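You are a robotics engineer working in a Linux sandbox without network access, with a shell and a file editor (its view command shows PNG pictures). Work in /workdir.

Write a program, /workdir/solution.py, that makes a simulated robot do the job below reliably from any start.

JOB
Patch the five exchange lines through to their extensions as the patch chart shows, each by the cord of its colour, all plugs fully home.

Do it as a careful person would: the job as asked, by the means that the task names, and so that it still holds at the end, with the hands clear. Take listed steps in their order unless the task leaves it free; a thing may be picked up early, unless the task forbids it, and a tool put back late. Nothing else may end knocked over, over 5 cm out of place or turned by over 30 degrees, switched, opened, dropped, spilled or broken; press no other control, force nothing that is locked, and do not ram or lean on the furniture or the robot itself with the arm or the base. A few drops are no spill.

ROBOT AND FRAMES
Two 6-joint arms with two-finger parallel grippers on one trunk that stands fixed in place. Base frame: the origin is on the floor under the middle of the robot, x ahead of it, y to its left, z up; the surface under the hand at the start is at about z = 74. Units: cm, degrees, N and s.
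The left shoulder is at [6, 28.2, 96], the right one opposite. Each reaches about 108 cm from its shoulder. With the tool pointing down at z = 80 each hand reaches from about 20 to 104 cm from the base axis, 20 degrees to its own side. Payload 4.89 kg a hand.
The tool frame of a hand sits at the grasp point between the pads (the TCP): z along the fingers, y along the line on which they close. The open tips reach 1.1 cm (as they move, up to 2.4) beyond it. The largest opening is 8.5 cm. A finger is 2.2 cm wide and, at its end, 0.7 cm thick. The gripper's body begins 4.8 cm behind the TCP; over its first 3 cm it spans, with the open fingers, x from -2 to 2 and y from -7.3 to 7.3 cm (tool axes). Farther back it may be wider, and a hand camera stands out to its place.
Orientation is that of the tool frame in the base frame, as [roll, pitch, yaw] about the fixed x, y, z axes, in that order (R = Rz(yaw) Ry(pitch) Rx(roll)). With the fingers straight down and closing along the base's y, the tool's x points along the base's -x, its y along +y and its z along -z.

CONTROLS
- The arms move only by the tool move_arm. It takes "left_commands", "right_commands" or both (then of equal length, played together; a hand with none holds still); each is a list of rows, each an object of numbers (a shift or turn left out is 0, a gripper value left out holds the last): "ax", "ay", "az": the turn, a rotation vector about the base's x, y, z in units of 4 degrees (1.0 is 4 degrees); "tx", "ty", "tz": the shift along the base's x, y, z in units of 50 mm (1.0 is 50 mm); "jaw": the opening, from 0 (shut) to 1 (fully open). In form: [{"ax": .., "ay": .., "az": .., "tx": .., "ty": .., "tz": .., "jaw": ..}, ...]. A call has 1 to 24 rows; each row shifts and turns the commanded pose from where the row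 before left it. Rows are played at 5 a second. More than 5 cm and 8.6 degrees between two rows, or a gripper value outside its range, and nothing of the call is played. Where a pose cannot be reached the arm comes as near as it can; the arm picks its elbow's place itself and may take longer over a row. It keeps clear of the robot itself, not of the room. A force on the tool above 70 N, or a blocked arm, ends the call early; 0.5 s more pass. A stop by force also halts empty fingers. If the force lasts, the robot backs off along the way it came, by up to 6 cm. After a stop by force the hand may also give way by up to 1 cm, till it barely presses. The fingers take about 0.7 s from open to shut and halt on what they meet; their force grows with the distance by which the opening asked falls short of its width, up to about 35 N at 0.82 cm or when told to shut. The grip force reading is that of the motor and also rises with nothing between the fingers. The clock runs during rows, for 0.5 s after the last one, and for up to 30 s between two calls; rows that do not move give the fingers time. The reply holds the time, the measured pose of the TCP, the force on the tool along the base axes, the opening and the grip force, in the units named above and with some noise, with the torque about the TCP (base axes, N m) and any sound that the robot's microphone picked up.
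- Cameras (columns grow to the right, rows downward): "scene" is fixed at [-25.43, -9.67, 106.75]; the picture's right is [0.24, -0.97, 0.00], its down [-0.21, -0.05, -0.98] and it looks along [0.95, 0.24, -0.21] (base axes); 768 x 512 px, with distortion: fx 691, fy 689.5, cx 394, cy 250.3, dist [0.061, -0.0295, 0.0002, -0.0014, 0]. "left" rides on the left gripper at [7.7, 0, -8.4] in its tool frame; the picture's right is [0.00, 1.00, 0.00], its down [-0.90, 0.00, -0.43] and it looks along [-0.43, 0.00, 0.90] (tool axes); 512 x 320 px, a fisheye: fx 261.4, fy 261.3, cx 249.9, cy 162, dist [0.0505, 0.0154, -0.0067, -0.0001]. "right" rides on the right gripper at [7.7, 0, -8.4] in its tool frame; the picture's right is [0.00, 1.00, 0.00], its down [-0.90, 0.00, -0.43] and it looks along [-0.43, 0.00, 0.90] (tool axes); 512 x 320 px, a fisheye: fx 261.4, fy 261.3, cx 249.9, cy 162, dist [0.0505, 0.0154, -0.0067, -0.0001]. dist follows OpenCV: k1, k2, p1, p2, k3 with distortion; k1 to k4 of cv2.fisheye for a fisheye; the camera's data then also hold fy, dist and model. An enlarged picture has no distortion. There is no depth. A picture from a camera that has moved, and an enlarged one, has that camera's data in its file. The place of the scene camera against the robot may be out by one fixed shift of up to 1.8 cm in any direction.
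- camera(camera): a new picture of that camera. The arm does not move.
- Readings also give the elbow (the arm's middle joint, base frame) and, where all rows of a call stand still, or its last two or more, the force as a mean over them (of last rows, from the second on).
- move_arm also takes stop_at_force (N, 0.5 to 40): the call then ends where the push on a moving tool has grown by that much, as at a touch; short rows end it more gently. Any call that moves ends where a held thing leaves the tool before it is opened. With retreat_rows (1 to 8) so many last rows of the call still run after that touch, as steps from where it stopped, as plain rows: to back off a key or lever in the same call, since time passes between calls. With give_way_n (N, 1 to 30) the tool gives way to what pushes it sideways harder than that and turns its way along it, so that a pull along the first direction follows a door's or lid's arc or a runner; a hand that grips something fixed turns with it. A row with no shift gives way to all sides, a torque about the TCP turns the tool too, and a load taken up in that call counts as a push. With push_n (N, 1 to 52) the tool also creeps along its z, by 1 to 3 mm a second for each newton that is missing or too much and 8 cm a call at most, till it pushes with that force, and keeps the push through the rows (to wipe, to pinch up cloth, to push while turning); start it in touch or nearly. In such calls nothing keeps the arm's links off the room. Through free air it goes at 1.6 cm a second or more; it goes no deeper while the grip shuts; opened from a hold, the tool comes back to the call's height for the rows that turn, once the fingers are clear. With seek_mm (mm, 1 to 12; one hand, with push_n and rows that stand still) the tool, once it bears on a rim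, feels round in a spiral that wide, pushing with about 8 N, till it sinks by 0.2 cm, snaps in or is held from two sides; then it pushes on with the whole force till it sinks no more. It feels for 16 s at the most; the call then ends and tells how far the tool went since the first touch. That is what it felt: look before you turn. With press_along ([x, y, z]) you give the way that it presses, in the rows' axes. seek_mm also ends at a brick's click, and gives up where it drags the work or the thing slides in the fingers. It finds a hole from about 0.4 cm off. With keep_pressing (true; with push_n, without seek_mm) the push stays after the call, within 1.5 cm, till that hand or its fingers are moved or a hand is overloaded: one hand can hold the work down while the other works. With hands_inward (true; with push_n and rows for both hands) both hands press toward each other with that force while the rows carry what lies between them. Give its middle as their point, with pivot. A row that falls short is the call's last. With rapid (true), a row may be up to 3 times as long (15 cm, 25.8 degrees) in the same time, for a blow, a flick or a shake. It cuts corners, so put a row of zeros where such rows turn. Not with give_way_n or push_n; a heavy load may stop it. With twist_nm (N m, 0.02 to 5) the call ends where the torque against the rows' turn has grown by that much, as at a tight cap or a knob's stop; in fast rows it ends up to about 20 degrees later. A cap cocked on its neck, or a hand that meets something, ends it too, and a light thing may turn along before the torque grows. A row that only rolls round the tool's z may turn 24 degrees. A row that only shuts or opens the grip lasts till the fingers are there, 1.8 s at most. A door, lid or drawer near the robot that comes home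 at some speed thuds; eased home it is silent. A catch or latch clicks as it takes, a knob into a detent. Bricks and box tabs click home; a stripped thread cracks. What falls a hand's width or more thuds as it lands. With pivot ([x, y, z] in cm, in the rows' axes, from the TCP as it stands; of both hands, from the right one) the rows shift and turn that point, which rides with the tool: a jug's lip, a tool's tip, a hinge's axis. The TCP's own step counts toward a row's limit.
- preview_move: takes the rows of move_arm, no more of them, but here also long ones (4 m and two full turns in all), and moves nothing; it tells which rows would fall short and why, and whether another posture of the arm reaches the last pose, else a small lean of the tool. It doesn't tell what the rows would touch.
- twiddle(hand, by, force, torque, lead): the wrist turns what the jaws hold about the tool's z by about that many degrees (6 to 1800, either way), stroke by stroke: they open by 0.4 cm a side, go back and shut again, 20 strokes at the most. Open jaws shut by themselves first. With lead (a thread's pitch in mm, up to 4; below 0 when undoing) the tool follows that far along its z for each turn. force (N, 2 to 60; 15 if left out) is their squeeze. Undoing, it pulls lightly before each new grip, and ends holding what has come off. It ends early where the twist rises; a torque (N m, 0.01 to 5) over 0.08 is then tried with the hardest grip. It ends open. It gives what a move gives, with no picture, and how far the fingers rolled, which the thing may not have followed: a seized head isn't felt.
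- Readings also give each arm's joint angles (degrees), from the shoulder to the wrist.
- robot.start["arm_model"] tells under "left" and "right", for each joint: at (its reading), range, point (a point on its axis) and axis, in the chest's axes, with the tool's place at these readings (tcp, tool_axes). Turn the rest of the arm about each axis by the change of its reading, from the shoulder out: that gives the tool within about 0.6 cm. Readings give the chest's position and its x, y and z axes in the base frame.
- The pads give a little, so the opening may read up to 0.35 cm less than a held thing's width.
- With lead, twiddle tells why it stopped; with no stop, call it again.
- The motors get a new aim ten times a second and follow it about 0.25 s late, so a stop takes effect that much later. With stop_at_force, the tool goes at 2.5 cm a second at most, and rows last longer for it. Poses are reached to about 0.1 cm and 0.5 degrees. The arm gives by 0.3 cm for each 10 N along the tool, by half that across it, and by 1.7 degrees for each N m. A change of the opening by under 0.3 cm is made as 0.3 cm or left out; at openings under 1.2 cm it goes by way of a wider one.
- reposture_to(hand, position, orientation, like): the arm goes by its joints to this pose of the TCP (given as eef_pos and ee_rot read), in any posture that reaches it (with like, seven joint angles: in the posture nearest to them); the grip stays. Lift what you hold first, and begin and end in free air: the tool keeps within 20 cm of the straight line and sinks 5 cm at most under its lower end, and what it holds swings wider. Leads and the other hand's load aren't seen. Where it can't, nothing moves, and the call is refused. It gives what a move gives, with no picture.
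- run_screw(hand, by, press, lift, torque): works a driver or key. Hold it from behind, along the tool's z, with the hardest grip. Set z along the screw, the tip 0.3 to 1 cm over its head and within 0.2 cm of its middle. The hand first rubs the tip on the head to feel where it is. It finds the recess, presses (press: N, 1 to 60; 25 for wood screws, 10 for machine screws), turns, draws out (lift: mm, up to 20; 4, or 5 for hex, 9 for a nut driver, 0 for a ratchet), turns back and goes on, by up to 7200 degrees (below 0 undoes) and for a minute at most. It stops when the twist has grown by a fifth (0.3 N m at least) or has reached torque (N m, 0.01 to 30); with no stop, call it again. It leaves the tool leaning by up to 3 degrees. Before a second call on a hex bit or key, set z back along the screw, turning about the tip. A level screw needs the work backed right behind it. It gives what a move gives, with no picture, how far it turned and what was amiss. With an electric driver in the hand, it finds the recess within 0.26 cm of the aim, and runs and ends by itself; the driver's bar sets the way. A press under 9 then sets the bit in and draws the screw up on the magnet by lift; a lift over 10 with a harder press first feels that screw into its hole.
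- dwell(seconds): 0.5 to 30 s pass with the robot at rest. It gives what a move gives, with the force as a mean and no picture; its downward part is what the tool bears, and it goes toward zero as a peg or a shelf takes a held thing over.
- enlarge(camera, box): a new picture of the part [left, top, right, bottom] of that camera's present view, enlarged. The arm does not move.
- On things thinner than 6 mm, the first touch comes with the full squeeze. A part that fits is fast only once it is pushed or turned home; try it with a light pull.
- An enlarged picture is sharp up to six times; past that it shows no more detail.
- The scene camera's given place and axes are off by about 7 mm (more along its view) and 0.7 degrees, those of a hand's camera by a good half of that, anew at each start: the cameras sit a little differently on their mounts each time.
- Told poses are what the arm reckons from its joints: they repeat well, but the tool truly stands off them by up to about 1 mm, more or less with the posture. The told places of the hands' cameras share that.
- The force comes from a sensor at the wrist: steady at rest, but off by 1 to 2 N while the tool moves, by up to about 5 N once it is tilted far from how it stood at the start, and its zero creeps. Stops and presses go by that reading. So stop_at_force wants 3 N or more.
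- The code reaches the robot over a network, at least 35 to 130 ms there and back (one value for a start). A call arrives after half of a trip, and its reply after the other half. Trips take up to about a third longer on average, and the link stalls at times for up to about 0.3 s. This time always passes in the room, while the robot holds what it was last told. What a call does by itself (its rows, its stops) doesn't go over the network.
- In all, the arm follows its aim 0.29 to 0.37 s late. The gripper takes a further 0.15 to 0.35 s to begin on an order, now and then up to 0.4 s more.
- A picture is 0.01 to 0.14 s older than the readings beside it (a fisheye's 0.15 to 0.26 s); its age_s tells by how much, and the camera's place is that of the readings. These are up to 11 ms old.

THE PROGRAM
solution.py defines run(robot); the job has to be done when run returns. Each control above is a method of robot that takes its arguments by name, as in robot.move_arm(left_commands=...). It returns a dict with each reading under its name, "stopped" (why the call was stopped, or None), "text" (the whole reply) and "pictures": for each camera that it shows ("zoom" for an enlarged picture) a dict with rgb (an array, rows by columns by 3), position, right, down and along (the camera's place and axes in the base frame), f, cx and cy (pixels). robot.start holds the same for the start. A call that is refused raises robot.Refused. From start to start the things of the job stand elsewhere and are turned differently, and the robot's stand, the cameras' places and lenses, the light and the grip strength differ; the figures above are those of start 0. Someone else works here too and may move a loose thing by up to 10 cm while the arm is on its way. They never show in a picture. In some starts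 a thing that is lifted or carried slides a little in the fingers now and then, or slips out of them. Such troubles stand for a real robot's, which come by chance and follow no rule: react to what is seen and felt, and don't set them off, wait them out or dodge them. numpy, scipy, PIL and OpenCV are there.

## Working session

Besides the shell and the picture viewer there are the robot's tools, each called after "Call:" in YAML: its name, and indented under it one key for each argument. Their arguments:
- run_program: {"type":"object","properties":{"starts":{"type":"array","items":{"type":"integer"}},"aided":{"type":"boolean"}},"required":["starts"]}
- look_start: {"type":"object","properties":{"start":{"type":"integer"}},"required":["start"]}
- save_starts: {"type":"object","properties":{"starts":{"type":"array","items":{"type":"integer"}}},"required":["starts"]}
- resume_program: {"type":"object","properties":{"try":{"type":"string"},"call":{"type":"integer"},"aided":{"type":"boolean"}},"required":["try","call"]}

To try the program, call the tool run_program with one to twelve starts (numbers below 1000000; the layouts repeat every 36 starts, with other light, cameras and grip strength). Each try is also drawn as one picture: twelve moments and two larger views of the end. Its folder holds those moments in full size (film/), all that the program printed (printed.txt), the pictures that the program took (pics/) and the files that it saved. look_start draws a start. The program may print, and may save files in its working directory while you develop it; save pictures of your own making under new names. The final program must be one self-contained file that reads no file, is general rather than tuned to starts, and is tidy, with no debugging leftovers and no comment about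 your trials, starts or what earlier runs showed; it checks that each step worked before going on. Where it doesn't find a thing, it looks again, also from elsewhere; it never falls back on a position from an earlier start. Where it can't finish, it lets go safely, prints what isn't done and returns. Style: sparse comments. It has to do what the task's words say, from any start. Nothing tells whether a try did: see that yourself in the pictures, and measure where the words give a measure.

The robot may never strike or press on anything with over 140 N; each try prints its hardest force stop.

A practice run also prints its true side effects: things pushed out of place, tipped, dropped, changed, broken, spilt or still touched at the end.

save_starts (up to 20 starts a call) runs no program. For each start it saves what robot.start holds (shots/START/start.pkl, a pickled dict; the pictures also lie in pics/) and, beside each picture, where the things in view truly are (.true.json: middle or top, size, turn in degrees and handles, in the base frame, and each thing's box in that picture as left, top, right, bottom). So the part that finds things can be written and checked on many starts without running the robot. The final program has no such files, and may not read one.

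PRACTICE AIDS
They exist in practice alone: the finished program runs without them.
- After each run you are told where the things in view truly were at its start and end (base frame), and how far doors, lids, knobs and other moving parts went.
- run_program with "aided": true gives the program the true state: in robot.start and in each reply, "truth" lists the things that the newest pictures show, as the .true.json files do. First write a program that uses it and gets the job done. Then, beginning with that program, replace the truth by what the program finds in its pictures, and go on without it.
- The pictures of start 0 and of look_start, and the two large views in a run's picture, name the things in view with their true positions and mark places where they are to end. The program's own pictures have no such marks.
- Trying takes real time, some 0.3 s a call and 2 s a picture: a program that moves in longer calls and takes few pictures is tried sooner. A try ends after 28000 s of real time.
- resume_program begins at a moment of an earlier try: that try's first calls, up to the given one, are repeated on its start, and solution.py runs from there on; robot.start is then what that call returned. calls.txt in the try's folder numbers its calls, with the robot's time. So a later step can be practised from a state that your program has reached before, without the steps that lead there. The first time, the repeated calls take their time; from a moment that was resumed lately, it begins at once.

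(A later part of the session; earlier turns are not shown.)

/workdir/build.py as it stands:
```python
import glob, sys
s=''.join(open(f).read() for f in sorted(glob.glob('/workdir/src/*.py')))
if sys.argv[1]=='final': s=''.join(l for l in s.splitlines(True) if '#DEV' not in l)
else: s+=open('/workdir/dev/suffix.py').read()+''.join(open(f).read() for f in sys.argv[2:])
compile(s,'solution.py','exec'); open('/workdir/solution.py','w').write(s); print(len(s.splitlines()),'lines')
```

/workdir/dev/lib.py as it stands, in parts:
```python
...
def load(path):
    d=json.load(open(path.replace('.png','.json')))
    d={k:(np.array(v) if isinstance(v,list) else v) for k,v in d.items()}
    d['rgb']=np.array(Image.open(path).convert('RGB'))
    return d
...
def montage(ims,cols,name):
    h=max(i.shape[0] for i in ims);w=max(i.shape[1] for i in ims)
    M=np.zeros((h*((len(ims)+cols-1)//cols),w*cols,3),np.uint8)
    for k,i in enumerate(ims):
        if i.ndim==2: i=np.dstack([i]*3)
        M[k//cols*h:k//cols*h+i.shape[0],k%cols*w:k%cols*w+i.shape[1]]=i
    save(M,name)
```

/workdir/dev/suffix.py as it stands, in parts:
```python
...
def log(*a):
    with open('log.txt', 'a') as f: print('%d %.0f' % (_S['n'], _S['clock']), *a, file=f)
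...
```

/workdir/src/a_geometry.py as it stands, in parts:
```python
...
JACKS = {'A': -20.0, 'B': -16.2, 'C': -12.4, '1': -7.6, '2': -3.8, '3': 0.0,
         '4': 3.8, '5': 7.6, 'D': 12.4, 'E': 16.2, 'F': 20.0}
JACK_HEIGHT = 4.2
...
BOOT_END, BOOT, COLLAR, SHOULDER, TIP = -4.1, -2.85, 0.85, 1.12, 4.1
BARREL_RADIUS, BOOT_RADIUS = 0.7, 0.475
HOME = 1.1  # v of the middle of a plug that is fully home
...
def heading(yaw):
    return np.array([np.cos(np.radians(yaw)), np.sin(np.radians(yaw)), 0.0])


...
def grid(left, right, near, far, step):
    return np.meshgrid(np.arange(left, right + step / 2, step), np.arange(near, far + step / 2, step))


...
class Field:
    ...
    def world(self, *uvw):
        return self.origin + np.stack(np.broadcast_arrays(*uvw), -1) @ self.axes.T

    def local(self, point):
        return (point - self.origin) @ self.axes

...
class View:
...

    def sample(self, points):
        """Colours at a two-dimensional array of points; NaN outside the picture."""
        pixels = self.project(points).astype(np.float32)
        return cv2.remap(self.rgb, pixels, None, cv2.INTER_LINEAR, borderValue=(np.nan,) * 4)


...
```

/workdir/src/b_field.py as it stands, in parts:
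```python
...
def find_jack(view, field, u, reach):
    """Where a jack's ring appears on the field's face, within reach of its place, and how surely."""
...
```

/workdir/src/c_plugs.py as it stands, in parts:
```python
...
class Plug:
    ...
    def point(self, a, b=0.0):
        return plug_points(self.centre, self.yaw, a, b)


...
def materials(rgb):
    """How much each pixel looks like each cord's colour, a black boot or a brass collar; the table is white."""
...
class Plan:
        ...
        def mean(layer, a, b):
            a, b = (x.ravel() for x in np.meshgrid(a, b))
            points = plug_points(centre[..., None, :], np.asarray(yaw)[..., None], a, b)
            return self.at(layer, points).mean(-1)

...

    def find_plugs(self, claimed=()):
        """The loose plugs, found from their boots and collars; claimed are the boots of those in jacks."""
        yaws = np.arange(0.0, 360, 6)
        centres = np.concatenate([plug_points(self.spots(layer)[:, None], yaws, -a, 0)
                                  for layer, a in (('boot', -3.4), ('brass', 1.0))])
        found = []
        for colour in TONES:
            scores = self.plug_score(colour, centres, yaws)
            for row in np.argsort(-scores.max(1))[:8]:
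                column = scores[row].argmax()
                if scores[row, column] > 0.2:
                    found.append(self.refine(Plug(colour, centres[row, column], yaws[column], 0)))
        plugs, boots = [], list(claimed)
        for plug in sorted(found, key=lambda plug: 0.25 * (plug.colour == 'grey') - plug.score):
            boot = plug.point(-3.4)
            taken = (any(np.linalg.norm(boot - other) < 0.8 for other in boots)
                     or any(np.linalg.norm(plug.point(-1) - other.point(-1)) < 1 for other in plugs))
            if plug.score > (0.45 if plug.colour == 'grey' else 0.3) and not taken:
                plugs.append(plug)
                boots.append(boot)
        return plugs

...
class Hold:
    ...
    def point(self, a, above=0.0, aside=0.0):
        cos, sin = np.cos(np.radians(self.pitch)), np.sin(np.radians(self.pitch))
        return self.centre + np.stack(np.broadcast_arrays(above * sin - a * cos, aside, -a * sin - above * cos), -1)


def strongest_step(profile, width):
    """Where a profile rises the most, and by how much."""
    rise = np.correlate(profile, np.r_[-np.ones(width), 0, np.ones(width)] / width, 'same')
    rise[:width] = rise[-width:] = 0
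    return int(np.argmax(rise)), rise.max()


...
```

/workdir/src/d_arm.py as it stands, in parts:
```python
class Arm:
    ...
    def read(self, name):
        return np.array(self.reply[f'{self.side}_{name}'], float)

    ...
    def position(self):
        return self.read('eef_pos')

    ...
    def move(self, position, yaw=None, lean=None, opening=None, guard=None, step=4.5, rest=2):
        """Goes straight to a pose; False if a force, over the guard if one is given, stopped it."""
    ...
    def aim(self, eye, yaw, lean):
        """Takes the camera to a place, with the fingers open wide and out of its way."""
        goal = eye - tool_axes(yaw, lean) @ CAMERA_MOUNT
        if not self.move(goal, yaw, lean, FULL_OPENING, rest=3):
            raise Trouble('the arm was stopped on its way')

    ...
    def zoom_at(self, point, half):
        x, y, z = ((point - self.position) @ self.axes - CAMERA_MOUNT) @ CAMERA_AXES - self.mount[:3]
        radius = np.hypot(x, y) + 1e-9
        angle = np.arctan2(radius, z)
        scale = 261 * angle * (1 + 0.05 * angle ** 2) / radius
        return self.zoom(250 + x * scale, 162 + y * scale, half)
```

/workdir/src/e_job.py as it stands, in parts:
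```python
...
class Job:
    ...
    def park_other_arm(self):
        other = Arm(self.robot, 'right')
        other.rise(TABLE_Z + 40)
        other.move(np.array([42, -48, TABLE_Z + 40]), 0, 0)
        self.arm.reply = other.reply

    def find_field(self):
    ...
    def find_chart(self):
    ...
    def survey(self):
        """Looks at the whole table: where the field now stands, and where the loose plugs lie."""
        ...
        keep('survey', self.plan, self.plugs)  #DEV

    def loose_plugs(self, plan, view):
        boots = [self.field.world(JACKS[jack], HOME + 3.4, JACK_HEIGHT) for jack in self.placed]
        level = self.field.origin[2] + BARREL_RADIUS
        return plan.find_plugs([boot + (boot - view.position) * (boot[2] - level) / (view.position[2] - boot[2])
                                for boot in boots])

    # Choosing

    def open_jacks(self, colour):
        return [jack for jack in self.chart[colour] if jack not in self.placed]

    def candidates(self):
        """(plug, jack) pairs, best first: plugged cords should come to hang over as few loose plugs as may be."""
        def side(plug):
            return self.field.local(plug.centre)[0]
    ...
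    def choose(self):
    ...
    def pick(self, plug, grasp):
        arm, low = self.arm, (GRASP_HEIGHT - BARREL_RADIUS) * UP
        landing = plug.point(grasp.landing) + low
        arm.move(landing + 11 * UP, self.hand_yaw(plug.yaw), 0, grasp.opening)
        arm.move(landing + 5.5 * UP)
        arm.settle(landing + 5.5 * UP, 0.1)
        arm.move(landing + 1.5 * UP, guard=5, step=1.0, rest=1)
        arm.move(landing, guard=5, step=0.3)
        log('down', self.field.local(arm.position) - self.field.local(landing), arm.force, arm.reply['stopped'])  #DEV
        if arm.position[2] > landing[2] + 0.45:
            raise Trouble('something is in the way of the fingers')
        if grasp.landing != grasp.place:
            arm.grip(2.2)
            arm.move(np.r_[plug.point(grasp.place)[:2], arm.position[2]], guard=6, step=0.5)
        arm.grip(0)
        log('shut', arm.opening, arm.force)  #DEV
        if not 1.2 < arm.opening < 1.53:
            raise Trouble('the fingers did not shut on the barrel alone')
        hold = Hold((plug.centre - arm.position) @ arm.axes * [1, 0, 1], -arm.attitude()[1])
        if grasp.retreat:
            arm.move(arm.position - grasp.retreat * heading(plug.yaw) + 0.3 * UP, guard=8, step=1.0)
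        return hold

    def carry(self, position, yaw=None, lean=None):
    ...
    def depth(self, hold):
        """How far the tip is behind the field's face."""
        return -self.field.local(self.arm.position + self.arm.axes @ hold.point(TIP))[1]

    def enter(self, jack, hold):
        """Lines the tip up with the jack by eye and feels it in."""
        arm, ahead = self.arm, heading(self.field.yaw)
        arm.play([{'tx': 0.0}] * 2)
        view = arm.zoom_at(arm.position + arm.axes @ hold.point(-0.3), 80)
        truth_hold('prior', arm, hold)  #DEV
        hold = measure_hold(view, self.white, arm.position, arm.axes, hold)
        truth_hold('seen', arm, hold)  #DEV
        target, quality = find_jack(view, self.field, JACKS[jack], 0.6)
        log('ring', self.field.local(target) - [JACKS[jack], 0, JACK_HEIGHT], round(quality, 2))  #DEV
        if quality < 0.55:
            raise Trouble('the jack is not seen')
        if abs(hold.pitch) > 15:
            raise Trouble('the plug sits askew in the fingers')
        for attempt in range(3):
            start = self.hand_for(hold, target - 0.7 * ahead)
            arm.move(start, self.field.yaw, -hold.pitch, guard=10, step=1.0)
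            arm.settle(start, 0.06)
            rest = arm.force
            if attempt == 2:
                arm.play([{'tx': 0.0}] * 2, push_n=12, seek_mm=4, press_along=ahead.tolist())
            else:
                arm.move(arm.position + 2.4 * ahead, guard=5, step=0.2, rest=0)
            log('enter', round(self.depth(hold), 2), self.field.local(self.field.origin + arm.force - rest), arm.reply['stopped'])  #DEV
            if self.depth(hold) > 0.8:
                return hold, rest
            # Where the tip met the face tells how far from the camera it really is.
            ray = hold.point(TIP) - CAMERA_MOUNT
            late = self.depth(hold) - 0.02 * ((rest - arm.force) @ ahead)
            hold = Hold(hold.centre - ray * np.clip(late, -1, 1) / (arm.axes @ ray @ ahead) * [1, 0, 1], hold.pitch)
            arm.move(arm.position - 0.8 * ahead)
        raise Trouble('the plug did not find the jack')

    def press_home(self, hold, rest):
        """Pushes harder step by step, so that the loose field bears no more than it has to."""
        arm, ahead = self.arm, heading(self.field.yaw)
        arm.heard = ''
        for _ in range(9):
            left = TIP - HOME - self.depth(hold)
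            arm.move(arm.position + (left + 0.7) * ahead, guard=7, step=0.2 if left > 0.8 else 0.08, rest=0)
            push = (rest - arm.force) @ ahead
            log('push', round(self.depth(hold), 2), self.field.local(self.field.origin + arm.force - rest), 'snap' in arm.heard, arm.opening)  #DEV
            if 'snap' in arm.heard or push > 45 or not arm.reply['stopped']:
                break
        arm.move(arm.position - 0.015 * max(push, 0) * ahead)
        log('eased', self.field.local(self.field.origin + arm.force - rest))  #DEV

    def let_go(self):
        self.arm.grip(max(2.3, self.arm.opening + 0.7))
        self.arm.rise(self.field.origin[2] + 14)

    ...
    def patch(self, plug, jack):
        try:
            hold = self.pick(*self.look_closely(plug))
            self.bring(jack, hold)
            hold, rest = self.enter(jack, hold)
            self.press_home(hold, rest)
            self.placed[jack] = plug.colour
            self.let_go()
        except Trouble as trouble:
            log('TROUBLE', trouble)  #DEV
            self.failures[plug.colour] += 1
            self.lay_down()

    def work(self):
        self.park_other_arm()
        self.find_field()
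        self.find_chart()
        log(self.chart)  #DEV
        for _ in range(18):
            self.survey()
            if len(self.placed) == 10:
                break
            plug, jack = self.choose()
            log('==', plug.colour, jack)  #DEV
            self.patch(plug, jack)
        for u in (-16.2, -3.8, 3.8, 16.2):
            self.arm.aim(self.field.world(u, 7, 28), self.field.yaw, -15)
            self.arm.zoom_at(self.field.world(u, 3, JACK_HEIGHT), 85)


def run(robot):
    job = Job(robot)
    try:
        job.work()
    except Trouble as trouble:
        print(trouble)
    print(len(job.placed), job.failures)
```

Call:
run_program:
  starts: [12,26]
  aided: true

```text
start 12: the program ran to its end; ended at 148 s after 88 calls; force stops 0; side effects: none; picture: runs/007_start12/film.png
truly, at the start (base frame, cm): patch cord middle [64.7, 27.6, 74.3]; jack plug middle [76.1, 22.1, 74.7], turned -128.0 degrees; jack plug middle [73.1, 17.6, 74.7], turned -128.0 degrees; patch cord middle [54.7, 17.7, 74.3]; jack plug middle [66.6, 11.7, 74.7], turned -128.0 degrees; jack plug middle [62.6, 8.0, 74.7], turned -128.0 degrees; patch cord middle [50.1, 9.8, 74.3]; jack plug middle [61.2, 3.3, 74.7], turned -133.0 degrees; jack plug middle [57.8, -0.9, 74.7], turned -133.0 degrees; patch cord middle [40.5, 3.7, 74.3]; jack plug middle [51.6, -2.5, 74.7], turned -132.0 degrees; jack plug middle [48.3, -6.8, 74.7], turned -132.0 degrees; patch cord middle [29.8, -2.4, 74.3]; jack plug middle [41.3, -9.0, 74.7], turned -131.0 degrees; jack plug middle [37.2, -12.6, 74.7], turned -131.0 degrees; jack field middle [68.8, -6.8, 78.4], turned -135.0 degrees
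truly, at the end (base frame, cm): patch cord middle [64.7, 27.6, 74.3]; jack plug middle [76.1, 22.1, 74.7], turned -128.0 degrees; jack plug middle [73.1, 17.6, 74.7], turned -128.0 degrees; patch cord middle [54.7, 17.7, 74.3]; jack plug middle [66.6, 11.7, 74.7], turned -128.0 degrees; jack plug middle [62.6, 8.0, 74.7], turned -128.0 degrees; patch cord middle [50.1, 9.8, 74.3]; jack plug middle [61.2, 3.3, 74.7], turned -133.0 degrees; jack plug middle [57.8, -0.9, 74.7], turned -133.0 degrees; patch cord middle [63.4, 15.6, 76.3]; jack plug middle [77.4, 12.8, 78.2], turned -135.0 degrees; jack plug middle [66.0, 1.4, 78.2], turned -135.0 degrees; patch cord middle [29.8, -2.4, 74.3]; jack plug middle [41.3, -9.0, 74.7], turned -131.0 degrees; jack plug middle [37.2, -12.6, 74.7], turned -131.0 degrees; jack field middle [68.8, -6.8, 78.4], turned -135.0 degrees
dev stop
2 {'brown': 0, 'blue': 0, 'green': 0, 'orange': 0, 'grey': 0}

start 26: the program ran to its end; ended at 146 s after 86 calls; force stops 0; side effects: none; picture: runs/007_start26/film.png
truly, at the start (base frame, cm): patch cord middle [64.3, 28.4, 74.3]; jack plug middle [75.8, 23.1, 74.7], turned -127.0 degrees; jack plug middle [72.9, 18.6, 74.7], turned -127.0 degrees; patch cord middle [56.1, 23.0, 74.3]; jack plug middle [65.9, 14.0, 74.7], turned -144.0 degrees; jack plug middle [61.1, 11.4, 74.7], turned -144.0 degrees; patch cord middle [46.8, 11.7, 74.3]; jack plug middle [58.1, 5.6, 74.7], turned -131.0 degrees; jack plug middle [54.9, 1.2, 74.7], turned -131.0 degrees; patch cord middle [39.5, 5.4, 74.3]; jack plug middle [50.1, -1.5, 74.7], turned -136.0 degrees; jack plug middle [46.5, -5.5, 74.7], turned -136.0 degrees; patch cord middle [30.7, -3.7, 74.3]; jack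 plug middle [42.1, -10.5, 74.7], turned -132.0 degrees; jack plug middle [37.9, -14.0, 74.7], turned -132.0 degrees; jack field middle [65.8, -8.4, 78.4], turned -140.0 degrees
truly, at the end (base frame, cm): patch cord middle [64.3, 28.4, 74.3]; jack plug middle [75.8, 23.1, 74.7], turned -127.0 degrees; jack plug middle [72.9, 18.6, 74.7], turned -127.0 degrees; patch cord middle [56.1, 23.0, 74.3]; jack plug middle [65.9, 14.0, 74.7], turned -144.0 degrees; jack plug middle [61.1, 11.4, 74.7], turned -144.0 degrees; patch cord middle [46.8, 11.7, 74.3]; jack plug middle [58.1, 5.6, 74.7], turned -131.0 degrees; jack plug middle [54.9, 1.2, 74.7], turned -131.0 degrees; patch cord middle [62.7, 14.4, 76.3]; jack plug middle [76.4, 10.0, 78.2], turned -140.0 degrees; jack plug middle [63.6, 0.1, 78.2], turned -140.0 degrees; patch cord middle [30.7, -3.7, 74.3]; jack plug middle [42.1, -10.5, 74.7], turned -132.0 degrees; jack plug middle [37.9, -14.0, 74.7], turned -132.0 degrees; jack field middle [65.8, -8.4, 78.4], turned -140.0 degrees
dev stop
2 {'brown': 0, 'blue': 0, 'green': 0, 'orange': 0, 'grey': 0}
```

```bash
cd /workdir; cat runs/007_start12/log.txt | cut -c1-200; grep -E "hold|mark|ring|enter|push|eased" runs/007_start26/log.txt; ls runs/007_start12
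```

```text
5 9 search [65.34 -3.04 74.  ] 314.766985231545 0.9114529490470886
17 28 field [64.92 -2.96 73.95] -45.131272161725654 [-0.18 -0.1   0.06  0.33 -0.17 -0.05]
19 31 chart 12345 [[0.34, 0.98], [0.51, 0.99], [0.56, 0.99], [0.03, 0.99], [0.49, 0.98]]
19 31 chart ABCDEF [[0.68, 0.99], [-0.02, 1.0], [0.66, 0.99], [0.55, 0.98], [0.65, 0.99]]
19 31 {'blue': ('1', 'D'), 'orange': ('2', 'A'), 'green': ('3', 'F'), 'brown': ('4', 'C'), 'grey': ('5', 'E')}
26 34 survey [ 0.01 -0.02  0.  ] 0.04 0.98
26 34 option orange [9.09 9.61] 3 A 0.0
26 34 option orange [14.45  8.92] 3 A 0.0
26 34 option grey [3.56 6.32] 2 E 0.0
26 34 option grey [-1.77  6.93] 2 E 0.0
26 34 option blue [-6.1   9.22] 6 D 0.0
26 34 option blue [-11.57   9.09] 7 D 0.0
26 34 option green [20.97 12.26] 4 3 0.0
26 34 option green [26.41 12.69] 4 3 0.26
26 34 option brown [-20.34   8.67] 8 4 0.03
26 34 option brown [-25.58   9.76] 7 4 0.27
26 34 == orange A
28 40 grasp Grasp(landing=-1.4, opening=2.4, place=-1.4, retreat=0.0, cost=0.0)
32 49 down [-0.05 -0.07 -0.01] [ 0.7 -0.7  0. ] None
33 51 shut 1.4 [ 0.2 -0.8 -0.2]
34 54 carry [ 9.11 11.1   9.5 ] [ 1.4 -0.3  0.1] 1.4 None
35 67 carry [-19.93   8.95   9.51] [ 1.2 -0.3  0.3] 1.4 None
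36 69 carry [-20.01   7.68   6.11] [ 0.3 -1.  -0.4] 1.4 None
38 70 hold prior [-1.34 -0.    1.95] 0.4 true [-1.31  0.02  1.86] 90 [77.4, 79.0] 0.1
38 70 mark boot -0.04 0.99
38 70 mark brass 0.0 0.99
38 70 hold seen [-1.32  0.    1.93] 1.1 true [-1.31  0.02  1.86] 90 [77.4, 79.0] 0.1
38 70 ring [-0.01  0.   -0.02] 0.59
40 75 enter 1.12 [-0.5  -2.33  0.  ] stopped in row 11 (left hand): the force on the tool changed by as much as was asked; the commanded pose now lies on the row's line, as far along as the tool got
41 76 push 1.22 [-0.57 -4.1  -0.4 ] False 1.4
42 78 push 1.43 [-0.15 -3.11  0.1 ] False 1.4
43 79 push 1.77 [-0.36 -1.91 -0.4 ] False 1.4
44 80 push 1.78 [ 0.28 -0.28  0.4 ] False 1.4
45 82 push 1.79 [0.42 0.14 0.2 ] False 1.4
46 83 push 1.79 [-0.07  0.21  1.  ] False 1.4
47 84 push 1.78 [0.71 0.28 0.3 ] False 1.4
48 85 push 1.79 [0.21 0.35 0.9 ] False 1.4
49 86 push 1.8 [-0.71  0.14  0.6 ] False 1.4
50 88 eased [-0.43 -0.71  0.5 ]
59 94 survey [-0.01  0.04  0.  ] -0.04 0.99
59 94 option orange [ 7.85 11.81] -67 2 0.0
59 94 option grey [3.57 6.32] 2 E 0.0
59 94 option grey [-1.77  6.93] 2 E 0.0
59 94 option blue [-6.1   9.21] 6 D 0.0
59 94 option blue [-11.57   9.08] 7 D 0.0
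59 94 option green [20.96 12.23] 5 3 0.0
59 94 option green [26.39 12.67] 5 3 0.2
59 94 option brown [-20.28   8.72] 6 4 5.26
59 94 option brown [-25.58   9.76] 7 4 0.26
59 94 == orange 2
61 100 grasp Grasp(landing=-1.4, opening=2.4, place=-1.4, retreat=0.0, cost=0.0)
65 109 down [-0.01  0.1  -0.08] [ 0.7 -0.7  0.3] None
66 111 shut 1.4 [ 0.8 -0.4  0.1]
67 114 carry [ 6.45 12.53  9.57] [ 1.  -1.4 -0.8] 1.4 None
68 120 carry [-3.79  8.95  9.42] [ 0.7 -1.  -0.3] 1.4 None
69 122 carry [-3.8   7.81  6.03] [ 0.5 -0.6 -0.5] 1.4 None
71 123 hold prior [-1.44  0.    1.88] -0.4 true [-1.51  0.02  1.82] 88 [77.2, 79.2] -0.1
71 123 mark boot 0.12 0.98
71 123 mark brass 0.04 0.99
71 123 hold seen [-1.51  0.    1.9 ] -1.8 true [-1.51  0.02  1.82] 88 [77.2, 79.2] -0.1
71 123 ring [-0.01  0.    0.02] 0.64
76 132 enter 1.22 [-0.08 -2.05 -1.2 ] stopped in row 12 (left hand): the force on the tool changed by as much as was asked; the commanded pose now lies on the row's line, as far along as the tool got
77 133 push 1.36 [-0.01 -3.96 -1.9 ] False 1.4
78 134 push 1.58 [ 0.55 -7.07 -2.3 ] False 1.4
79 136 push 1.74 [-0.29 -5.23 -1.9 ] False 1.4
80 137 push 1.75 [-0.57 -0.28 -0.8 ] False 1.4
81 138 push 1.76 [-0.99 -0.42 -1.  ] False 1.4
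82 140 push 1.8 [-0.85 -1.55 -1.3 ] False 1.4
83 141 push 1.82 [-0.14 -0.28 -0.8 ] False 1.4
84 142 push 1.83 [-0.28  0.28 -0.3 ] False 1.4
85 143 push 1.83 [-0.71  0.57 -1.  ] False 1.4
86 144 eased [ 0.    0.28 -2.  ]
39 70 hold prior [-1.35 -0.    1.94] 0.1 true [-1.44  0.02  1.86] 90 [77.5, 79.0] 0.0
39 70 mark boot -0.0 0.99
39 70 mark brass 0.04 1.0
39 70 hold seen [-1.37  0.    1.92] 0.8 true [-1.44  0.02  1.86] 90 [77.5, 79.0] 0.0
39 70 ring [ 0.04  0.   -0.01] 0.69
41 76 enter 1.52 [0.31 2.74 1.8 ] None
42 77 push 2.19 [-0.72 -8.17 -1.8 ] False 1.39
43 78 push 2.21 [ 0.36 -0.74  0.1 ] False 1.39
44 80 push 2.22 [-0.23 -0.97 -0.6 ] False 1.39
45 82 push 2.24 [ 0.59 -1.33 -0.1 ] False 1.39
46 83 push 2.24 [-0.04 -0.42 -0.3 ] False 1.39
47 84 push 2.26 [-0.04 -1.2   0.  ] False 1.39
48 86 push 2.28 [ 0.21 -0.87 -0.3 ] False 1.39
49 88 push 2.29 [ 0.6  -0.41  0.  ] False 1.39
50 89 push 2.31 [ 0.51 -0.61 -0.7 ] False 1.39
51 90 eased [ 0.42 -0.82  0.3 ]
72 125 hold prior [-1.38  0.    1.95] 0.3 true [-1.38 -0.03  1.84] 86 [77.1, 79.4] -0.9
72 125 mark boot 0.1 1.0
72 125 mark brass 0.02 0.99
72 125 hold seen [-1.43  0.    1.98] -1.2 true [-1.38 -0.03  1.84] 86 [77.1, 79.4] -0.9
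72 125 ring [ 0.02 -0.    0.02] 0.64
74 130 enter 1.15 [ 0.46 -2.88  0.  ] stopped in row 11 (left hand): the force on the tool changed by as much as was asked; the commanded pose now lies on the row's line, as far along as the tool got
75 131 push 1.29 [ 0.24 -2.93 -0.3 ] False 1.39
76 132 push 1.42 [ 0.24 -5.27 -1.5 ] False 1.39
77 134 push 1.57 [ 0.1  -5.26 -1.2 ] False 1.39
78 135 push 1.7 [ 0.17 -2.85 -0.5 ] False 1.39
79 136 push 1.76 [ 0.51 -2.32 -0.3 ] False 1.39
80 138 push 1.81 [ 0.41 -1.74 -0.9 ] False 1.39
81 139 push 1.82 [ 0.22  0.05 -0.1 ] False 1.39
82 140 push 1.82 [-0.17  0.51 -0.3 ] False 1.39
83 141 push 1.82 [-0.51  0.61  0.  ] False 1.39
84 142 eased [-0.12  0.29  0.  ]
calls.pkl
calls.txt
film
film.png
k0026_survey.jpg
k0028_clutter.jpg
k0028_look.jpg
k0059_survey.jpg
k0061_clutter.jpg
k0061_look.jpg
log.txt
pics
printed.txt
solution.py
```

```bash
cd /workdir && cat > dev/mk.py <<'EOF'
# montage: python mk.py cols size run:spec ... ; spec = call numbers (pics) or k-tags
import sys,os
from lib import *
cols,sz=int(sys.argv[1]),int(sys.argv[2]);ims=[]
for a in sys.argv[3:]:
    run,spec=a.split(':');r,s=run.split('_');d=glob.glob(f'/workdir/runs/{int(r):03d}_start{s}')[0]
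    for w in spec.split(','):
        if w.isdigit(): fs=glob.glob(f'{d}/pics/{int(w)+1:03d}_*.png')
        elif w[0]=='k': fs=sorted(glob.glob(f'{d}/k{int(w[1:]):04d}_*.jpg'))
        else:
            tag,*sl=w.split('/');fs=sorted(glob.glob(f'{d}/k*_{tag}.jpg'))
            if sl: fs=fs[slice(*[int(x) if x else None for x in (sl+[''])[:2]])]
        for f in fs:
            im=np.array(Image.open(f).convert('RGB'))
            if f.endswith('png'): im=im[::-1,::-1]
            k=sz/im.shape[1];im=cv2.resize(im,None,fx=k,fy=k,interpolation=cv2.INTER_AREA)
            cv2.putText(im,s+':'+os.path.basename(f)[:5].strip('k_'),(4,16),0,0.55,(255,0,0),2);ims.append(im)
montage(ims,cols,'a')
EOF
cd dev && python mk.py 4 440 7_12:38,71,k59,k61 7_26:39,72,survey/1
```

```text
(no output)
```

View /workdir/view/a.png

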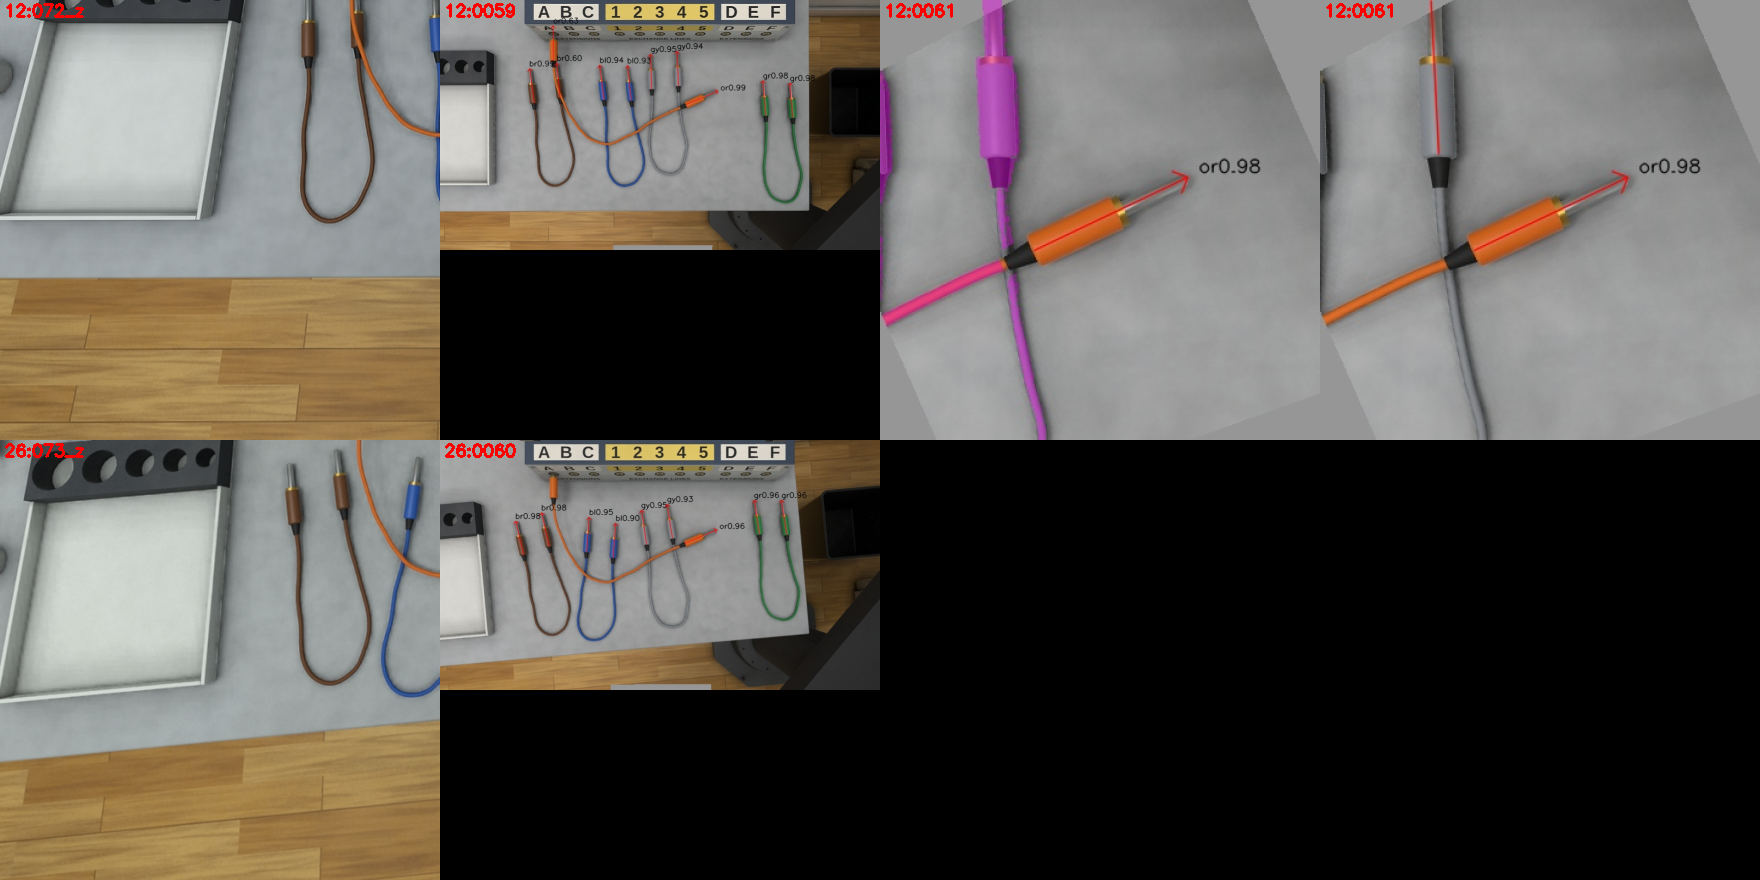

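```bash
cd /workdir && cat >> dev/lib.py <<'EOF'
def rundir(run):
    r,s=run.split('_');return glob.glob(f'/workdir/runs/{int(r):03d}_start{s}')[0]
def calls(run):
    """list of (name, kw, reply); index = call number; picture calls get reply['png']"""
    d=rundir(run);out=[]
    with open(d+'/calls.pkl','rb') as f:
        while True:
            try: out.append(pickle.load(f))
            except EOFError: break
    fs=sorted([f for f in glob.glob(d+'/pics/*.png') if not f.split('/')[-1].startswith('000_')],key=lambda f:int(f.split('/')[-1].split('_')[0]))
    P=[c for c in out if c[2].get('pictures')]
    for c,f in zip(P,fs[-len(P):]): c[2]['png']=f
    return out
def picture(c):
    p=dict(list(c[2]['pictures'].values())[0]);p['rgb']=np.array(Image.open(c[2]['png']).convert('RGB'));return p
EOF
cd dev && sed -i "s|if w.isdigit(): fs=.*|if w.isdigit(): fs=[calls(run)[int(w)][2]['png']]|" mk.py && python mk.py 4 440 7_12:38,71 7_26:39,72; python -c "
from lib import *
C=calls('7_12');print(C[40][2]['text']);print(C[41][2]['text'][:300])"
```

```text
clock: 75.0
left_eef_pos: [76.04, 14.14, 80.09]
left_ee_rot: [-180.0, -0.8, 134.9]
left_wrist_force: [2.3, -1.8, -0.9]
left_ft_torque: [0.04, 0.12, 0.03]
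left_gripper_width: 1.4
left_grasp_force: 33.0
left_joint angles: [11.6, 47.0, 0.0, 74.6, 120.9, 90.4, -33.5]
left_elbow: [36.3, 35.1, 125.01]
right_eef_pos: [42.05, -48.03, 114.0]
right_ee_rot: [179.9, 0.0, -180.0]
right_wrist_force: [-0.6, -0.3, 0.1]
right_ft_torque: [0.04, -0.08, -0.02]
right_gripper_width: 8.51
right_grasp_force: 0.1
right_joint angles: [-31.1, -20.8, 0.0, 107.1, 86.2, 89.9, -31.1]
right_elbow: [-6.6, -33.61, 135.7]
left joints allow a turn about the tool's z of: [140.0, -200.0]
chest position: [0.01, 0.0, 96.0]
chest axes: [[1.0, 0.0, -0.0001], [0.0, 1.0, 0.0], [0.0001, 0.0, 1.0]]
stopped in row 11 (left hand): the force on the tool changed by as much as was asked; the commanded pose now lies on the row's line, as far along as the tool got
clock: 76.2
left_eef_pos: [76.13, 14.09, 80.08]
left_ee_rot: [-179.9, -0.9, 134.8]
left_wrist_force: [3.6, -3.0, -1.3]
left_ft_torque: [0.03, 0.11, 0.04]
left_gripper_width: 1.4
left_grasp_force: 32.9
left_joint angles: [11.6, 47.2, 0.0, 74.1, 120.6, 90.4, -33.5]
left_elbow: [36.39, 35.01, 124.89]
r
```

View /workdir/view/a.png

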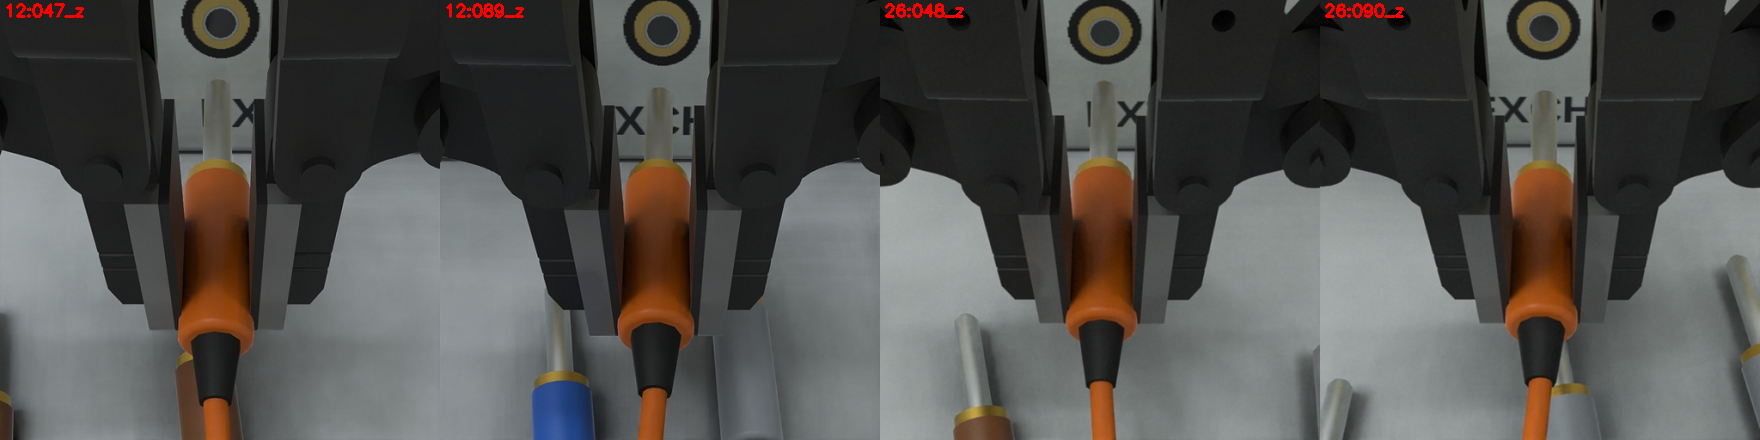

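```bash
cd /workdir && python - <<'EOF'
p='src/e_job.py';s=open(p).read()
def rep(a,b):
    global s
    assert s.count(a)==1,(s.count(a),a)
    s=s.replace(a,b)
rep("hold.point(-0.3), 80)","hold.point(-1), 65)")
rep("        target, quality = find_jack(view, self.field, JACKS[jack], 0.6)\n","        view = arm.zoom_at(self.field.world(JACKS[jack], 0, JACK_HEIGHT), 43)\n        target, quality = find_jack(view, self.field, JACKS[jack], 0.6)\n")
i=s.index("    def press_home");j=s.index("    def let_go")
s=s[:i]+'''    def press_home(self, hold):
        """Pushes harder step by step, so that the loose field bears no more than it has to."""
        arm, ahead = self.arm, heading(self.field.yaw)
        arm.heard = ''
        for force in (16, 22, 28, 34, 40):
            left = TIP - HOME - self.depth(hold)
            arm.move(arm.position + (left + 0.2 + 0.03 * force) * ahead, guard=force, step=0.15, rest=0)
            log('push', force, round(self.depth(hold), 2), self.field.local(self.field.origin + arm.force), 'snap' in arm.heard, arm.opening, bool(arm.reply['stopped']))  #DEV
            if 'snap' in arm.heard:
                break
        arm.move(arm.position - 0.015 * max(-arm.force @ ahead, 0) * ahead)
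        log('eased', round(self.depth(hold), 2), self.field.local(self.field.origin + arm.force))  #DEV
        return 'snap' in arm.heard

'''+s[j:]
rep("                return hold, rest\n","                return hold\n")
rep('''            hold, rest = self.enter(jack, hold)
            self.press_home(hold, rest)
''','''            self.press_home(self.enter(jack, hold))
''')
i=s.index("    def loose_plugs");j=s.index("    # Choosing")
s=s[:i]+'''    def loose_plugs(self, plan, view):
        boots = self.field.world(*np.meshgrid([JACKS[jack] for jack in self.placed], np.arange(4.5, 7, 0.4)), JACK_HEIGHT)
        plugs = plan.find_plugs()
        for boot, colour in zip(boots.transpose(1, 0, 2), self.placed.values()):
            seen = view.onto(boot, self.field.origin[2] + BARREL_RADIUS)
            plugs = [plug for plug in plugs if plug.colour not in (colour, 'grey')
                     or np.linalg.norm(plug.point(-3.4) - seen, axis=1).min() > 0.5]
        return plugs

'''+s[j:]
i=s.index("    def work(self)");j=s.index("def run(robot)")
s=s[:i]+'''    def inspect(self):
        """{jack: how far its plug is from home}; jacks that turn out to be empty are struck off."""
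        gaps = {}
        for group in ('ABC', '12345', 'DEF'):
            self.arm.aim(self.field.world(np.mean([JACKS[jack] for jack in group]), 10, 28), self.field.yaw, -10)
            for jack in group:
                if jack in self.placed:
                    view = self.arm.zoom_at(self.field.world(JACKS[jack], 3, JACK_HEIGHT), 50)
                    gaps[jack] = measure_gap(view, self.white, self.field, JACKS[jack])
                    log('gap', jack, gaps[jack], find_jack(view, self.field, JACKS[jack], 0.3)[1])  #DEV
        return gaps

    def work(self):
        self.park_other_arm()
        self.find_field()
        self.find_chart()
        log(self.chart)  #DEV
        for _ in range(18):
            self.survey()
            if len(self.placed) == 10:
                break
            plug, jack = self.choose()
            log('==', plug.colour, jack)  #DEV
            self.patch(plug, jack)
        self.inspect()


'''+s[j:]
open(p,'w').write(s)
p='src/a_geometry.py';s=open(p).read()
rep('''    def sample(self, points):''','''    def onto(self, points, z):
        """Where the lines of sight through these points come down to a height."""
        return points + (points - self.position) * (points[..., 2:] - z) / (self.position[2] - points[..., 2:])

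    def sample(self, points):''')
open(p,'w').write(s)
p='src/c_plugs.py';s=open(p).read()
rep('''    def find_plugs(self, claimed=()):
        """The loose plugs, found from their boots and collars; claimed are the boots of those in jacks."""''','''    def find_plugs(self):
        """The plugs in view, found from their boots and collars."""''')
rep('''        plugs, boots = [], list(claimed)
''','''        plugs = []
''')
rep('''            boot = plug.point(-3.4)
            taken = (any(np.linalg.norm(boot - other) < 0.8 for other in boots)
                     or any(np.linalg.norm(plug.point(-1) - other.point(-1)) < 1 for other in plugs))
''','''            taken = any(np.linalg.norm(plug.point(a) - other.point(a)) < 0.8 for other in plugs for a in (-3.4, -1, 1))
''')
rep('''                plugs.append(plug)
                boots.append(boot)
''','''                plugs.append(plug)
''')
s+='''

def measure_gap(view, white, field, u):
    """How far the plug in a jack stands out from home, by its boot or its collar; None if neither shows."""
    gaps = []
    for layer, sign, place, radius, width in (('boot', 1, BOOT, BOOT_RADIUS, 15), ('brass', -1, COLLAR, 0.7, 10)):
        v, du = grid(HOME - place - 0.8, HOME - place + 3, -0.16, 0.16, 0.02)
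        rgb = np.nan_to_num(view.sample(field.world(u + du, v, JACK_HEIGHT + radius)) / white, nan=1)
        index, rise = strongest_step(sign * materials(rgb)[layer].mean(0), width)
        log('gapmark', layer, round(v[0, index] + place - HOME, 2), round(rise, 2))  #DEV
        if rise > 0.5:
            gaps.append(v[0, index] + place - HOME)
    return np.mean(gaps) if gaps else None
'''
open(p,'w').write(s)
EOF
python build.py dev
```

```text
997 lines
```

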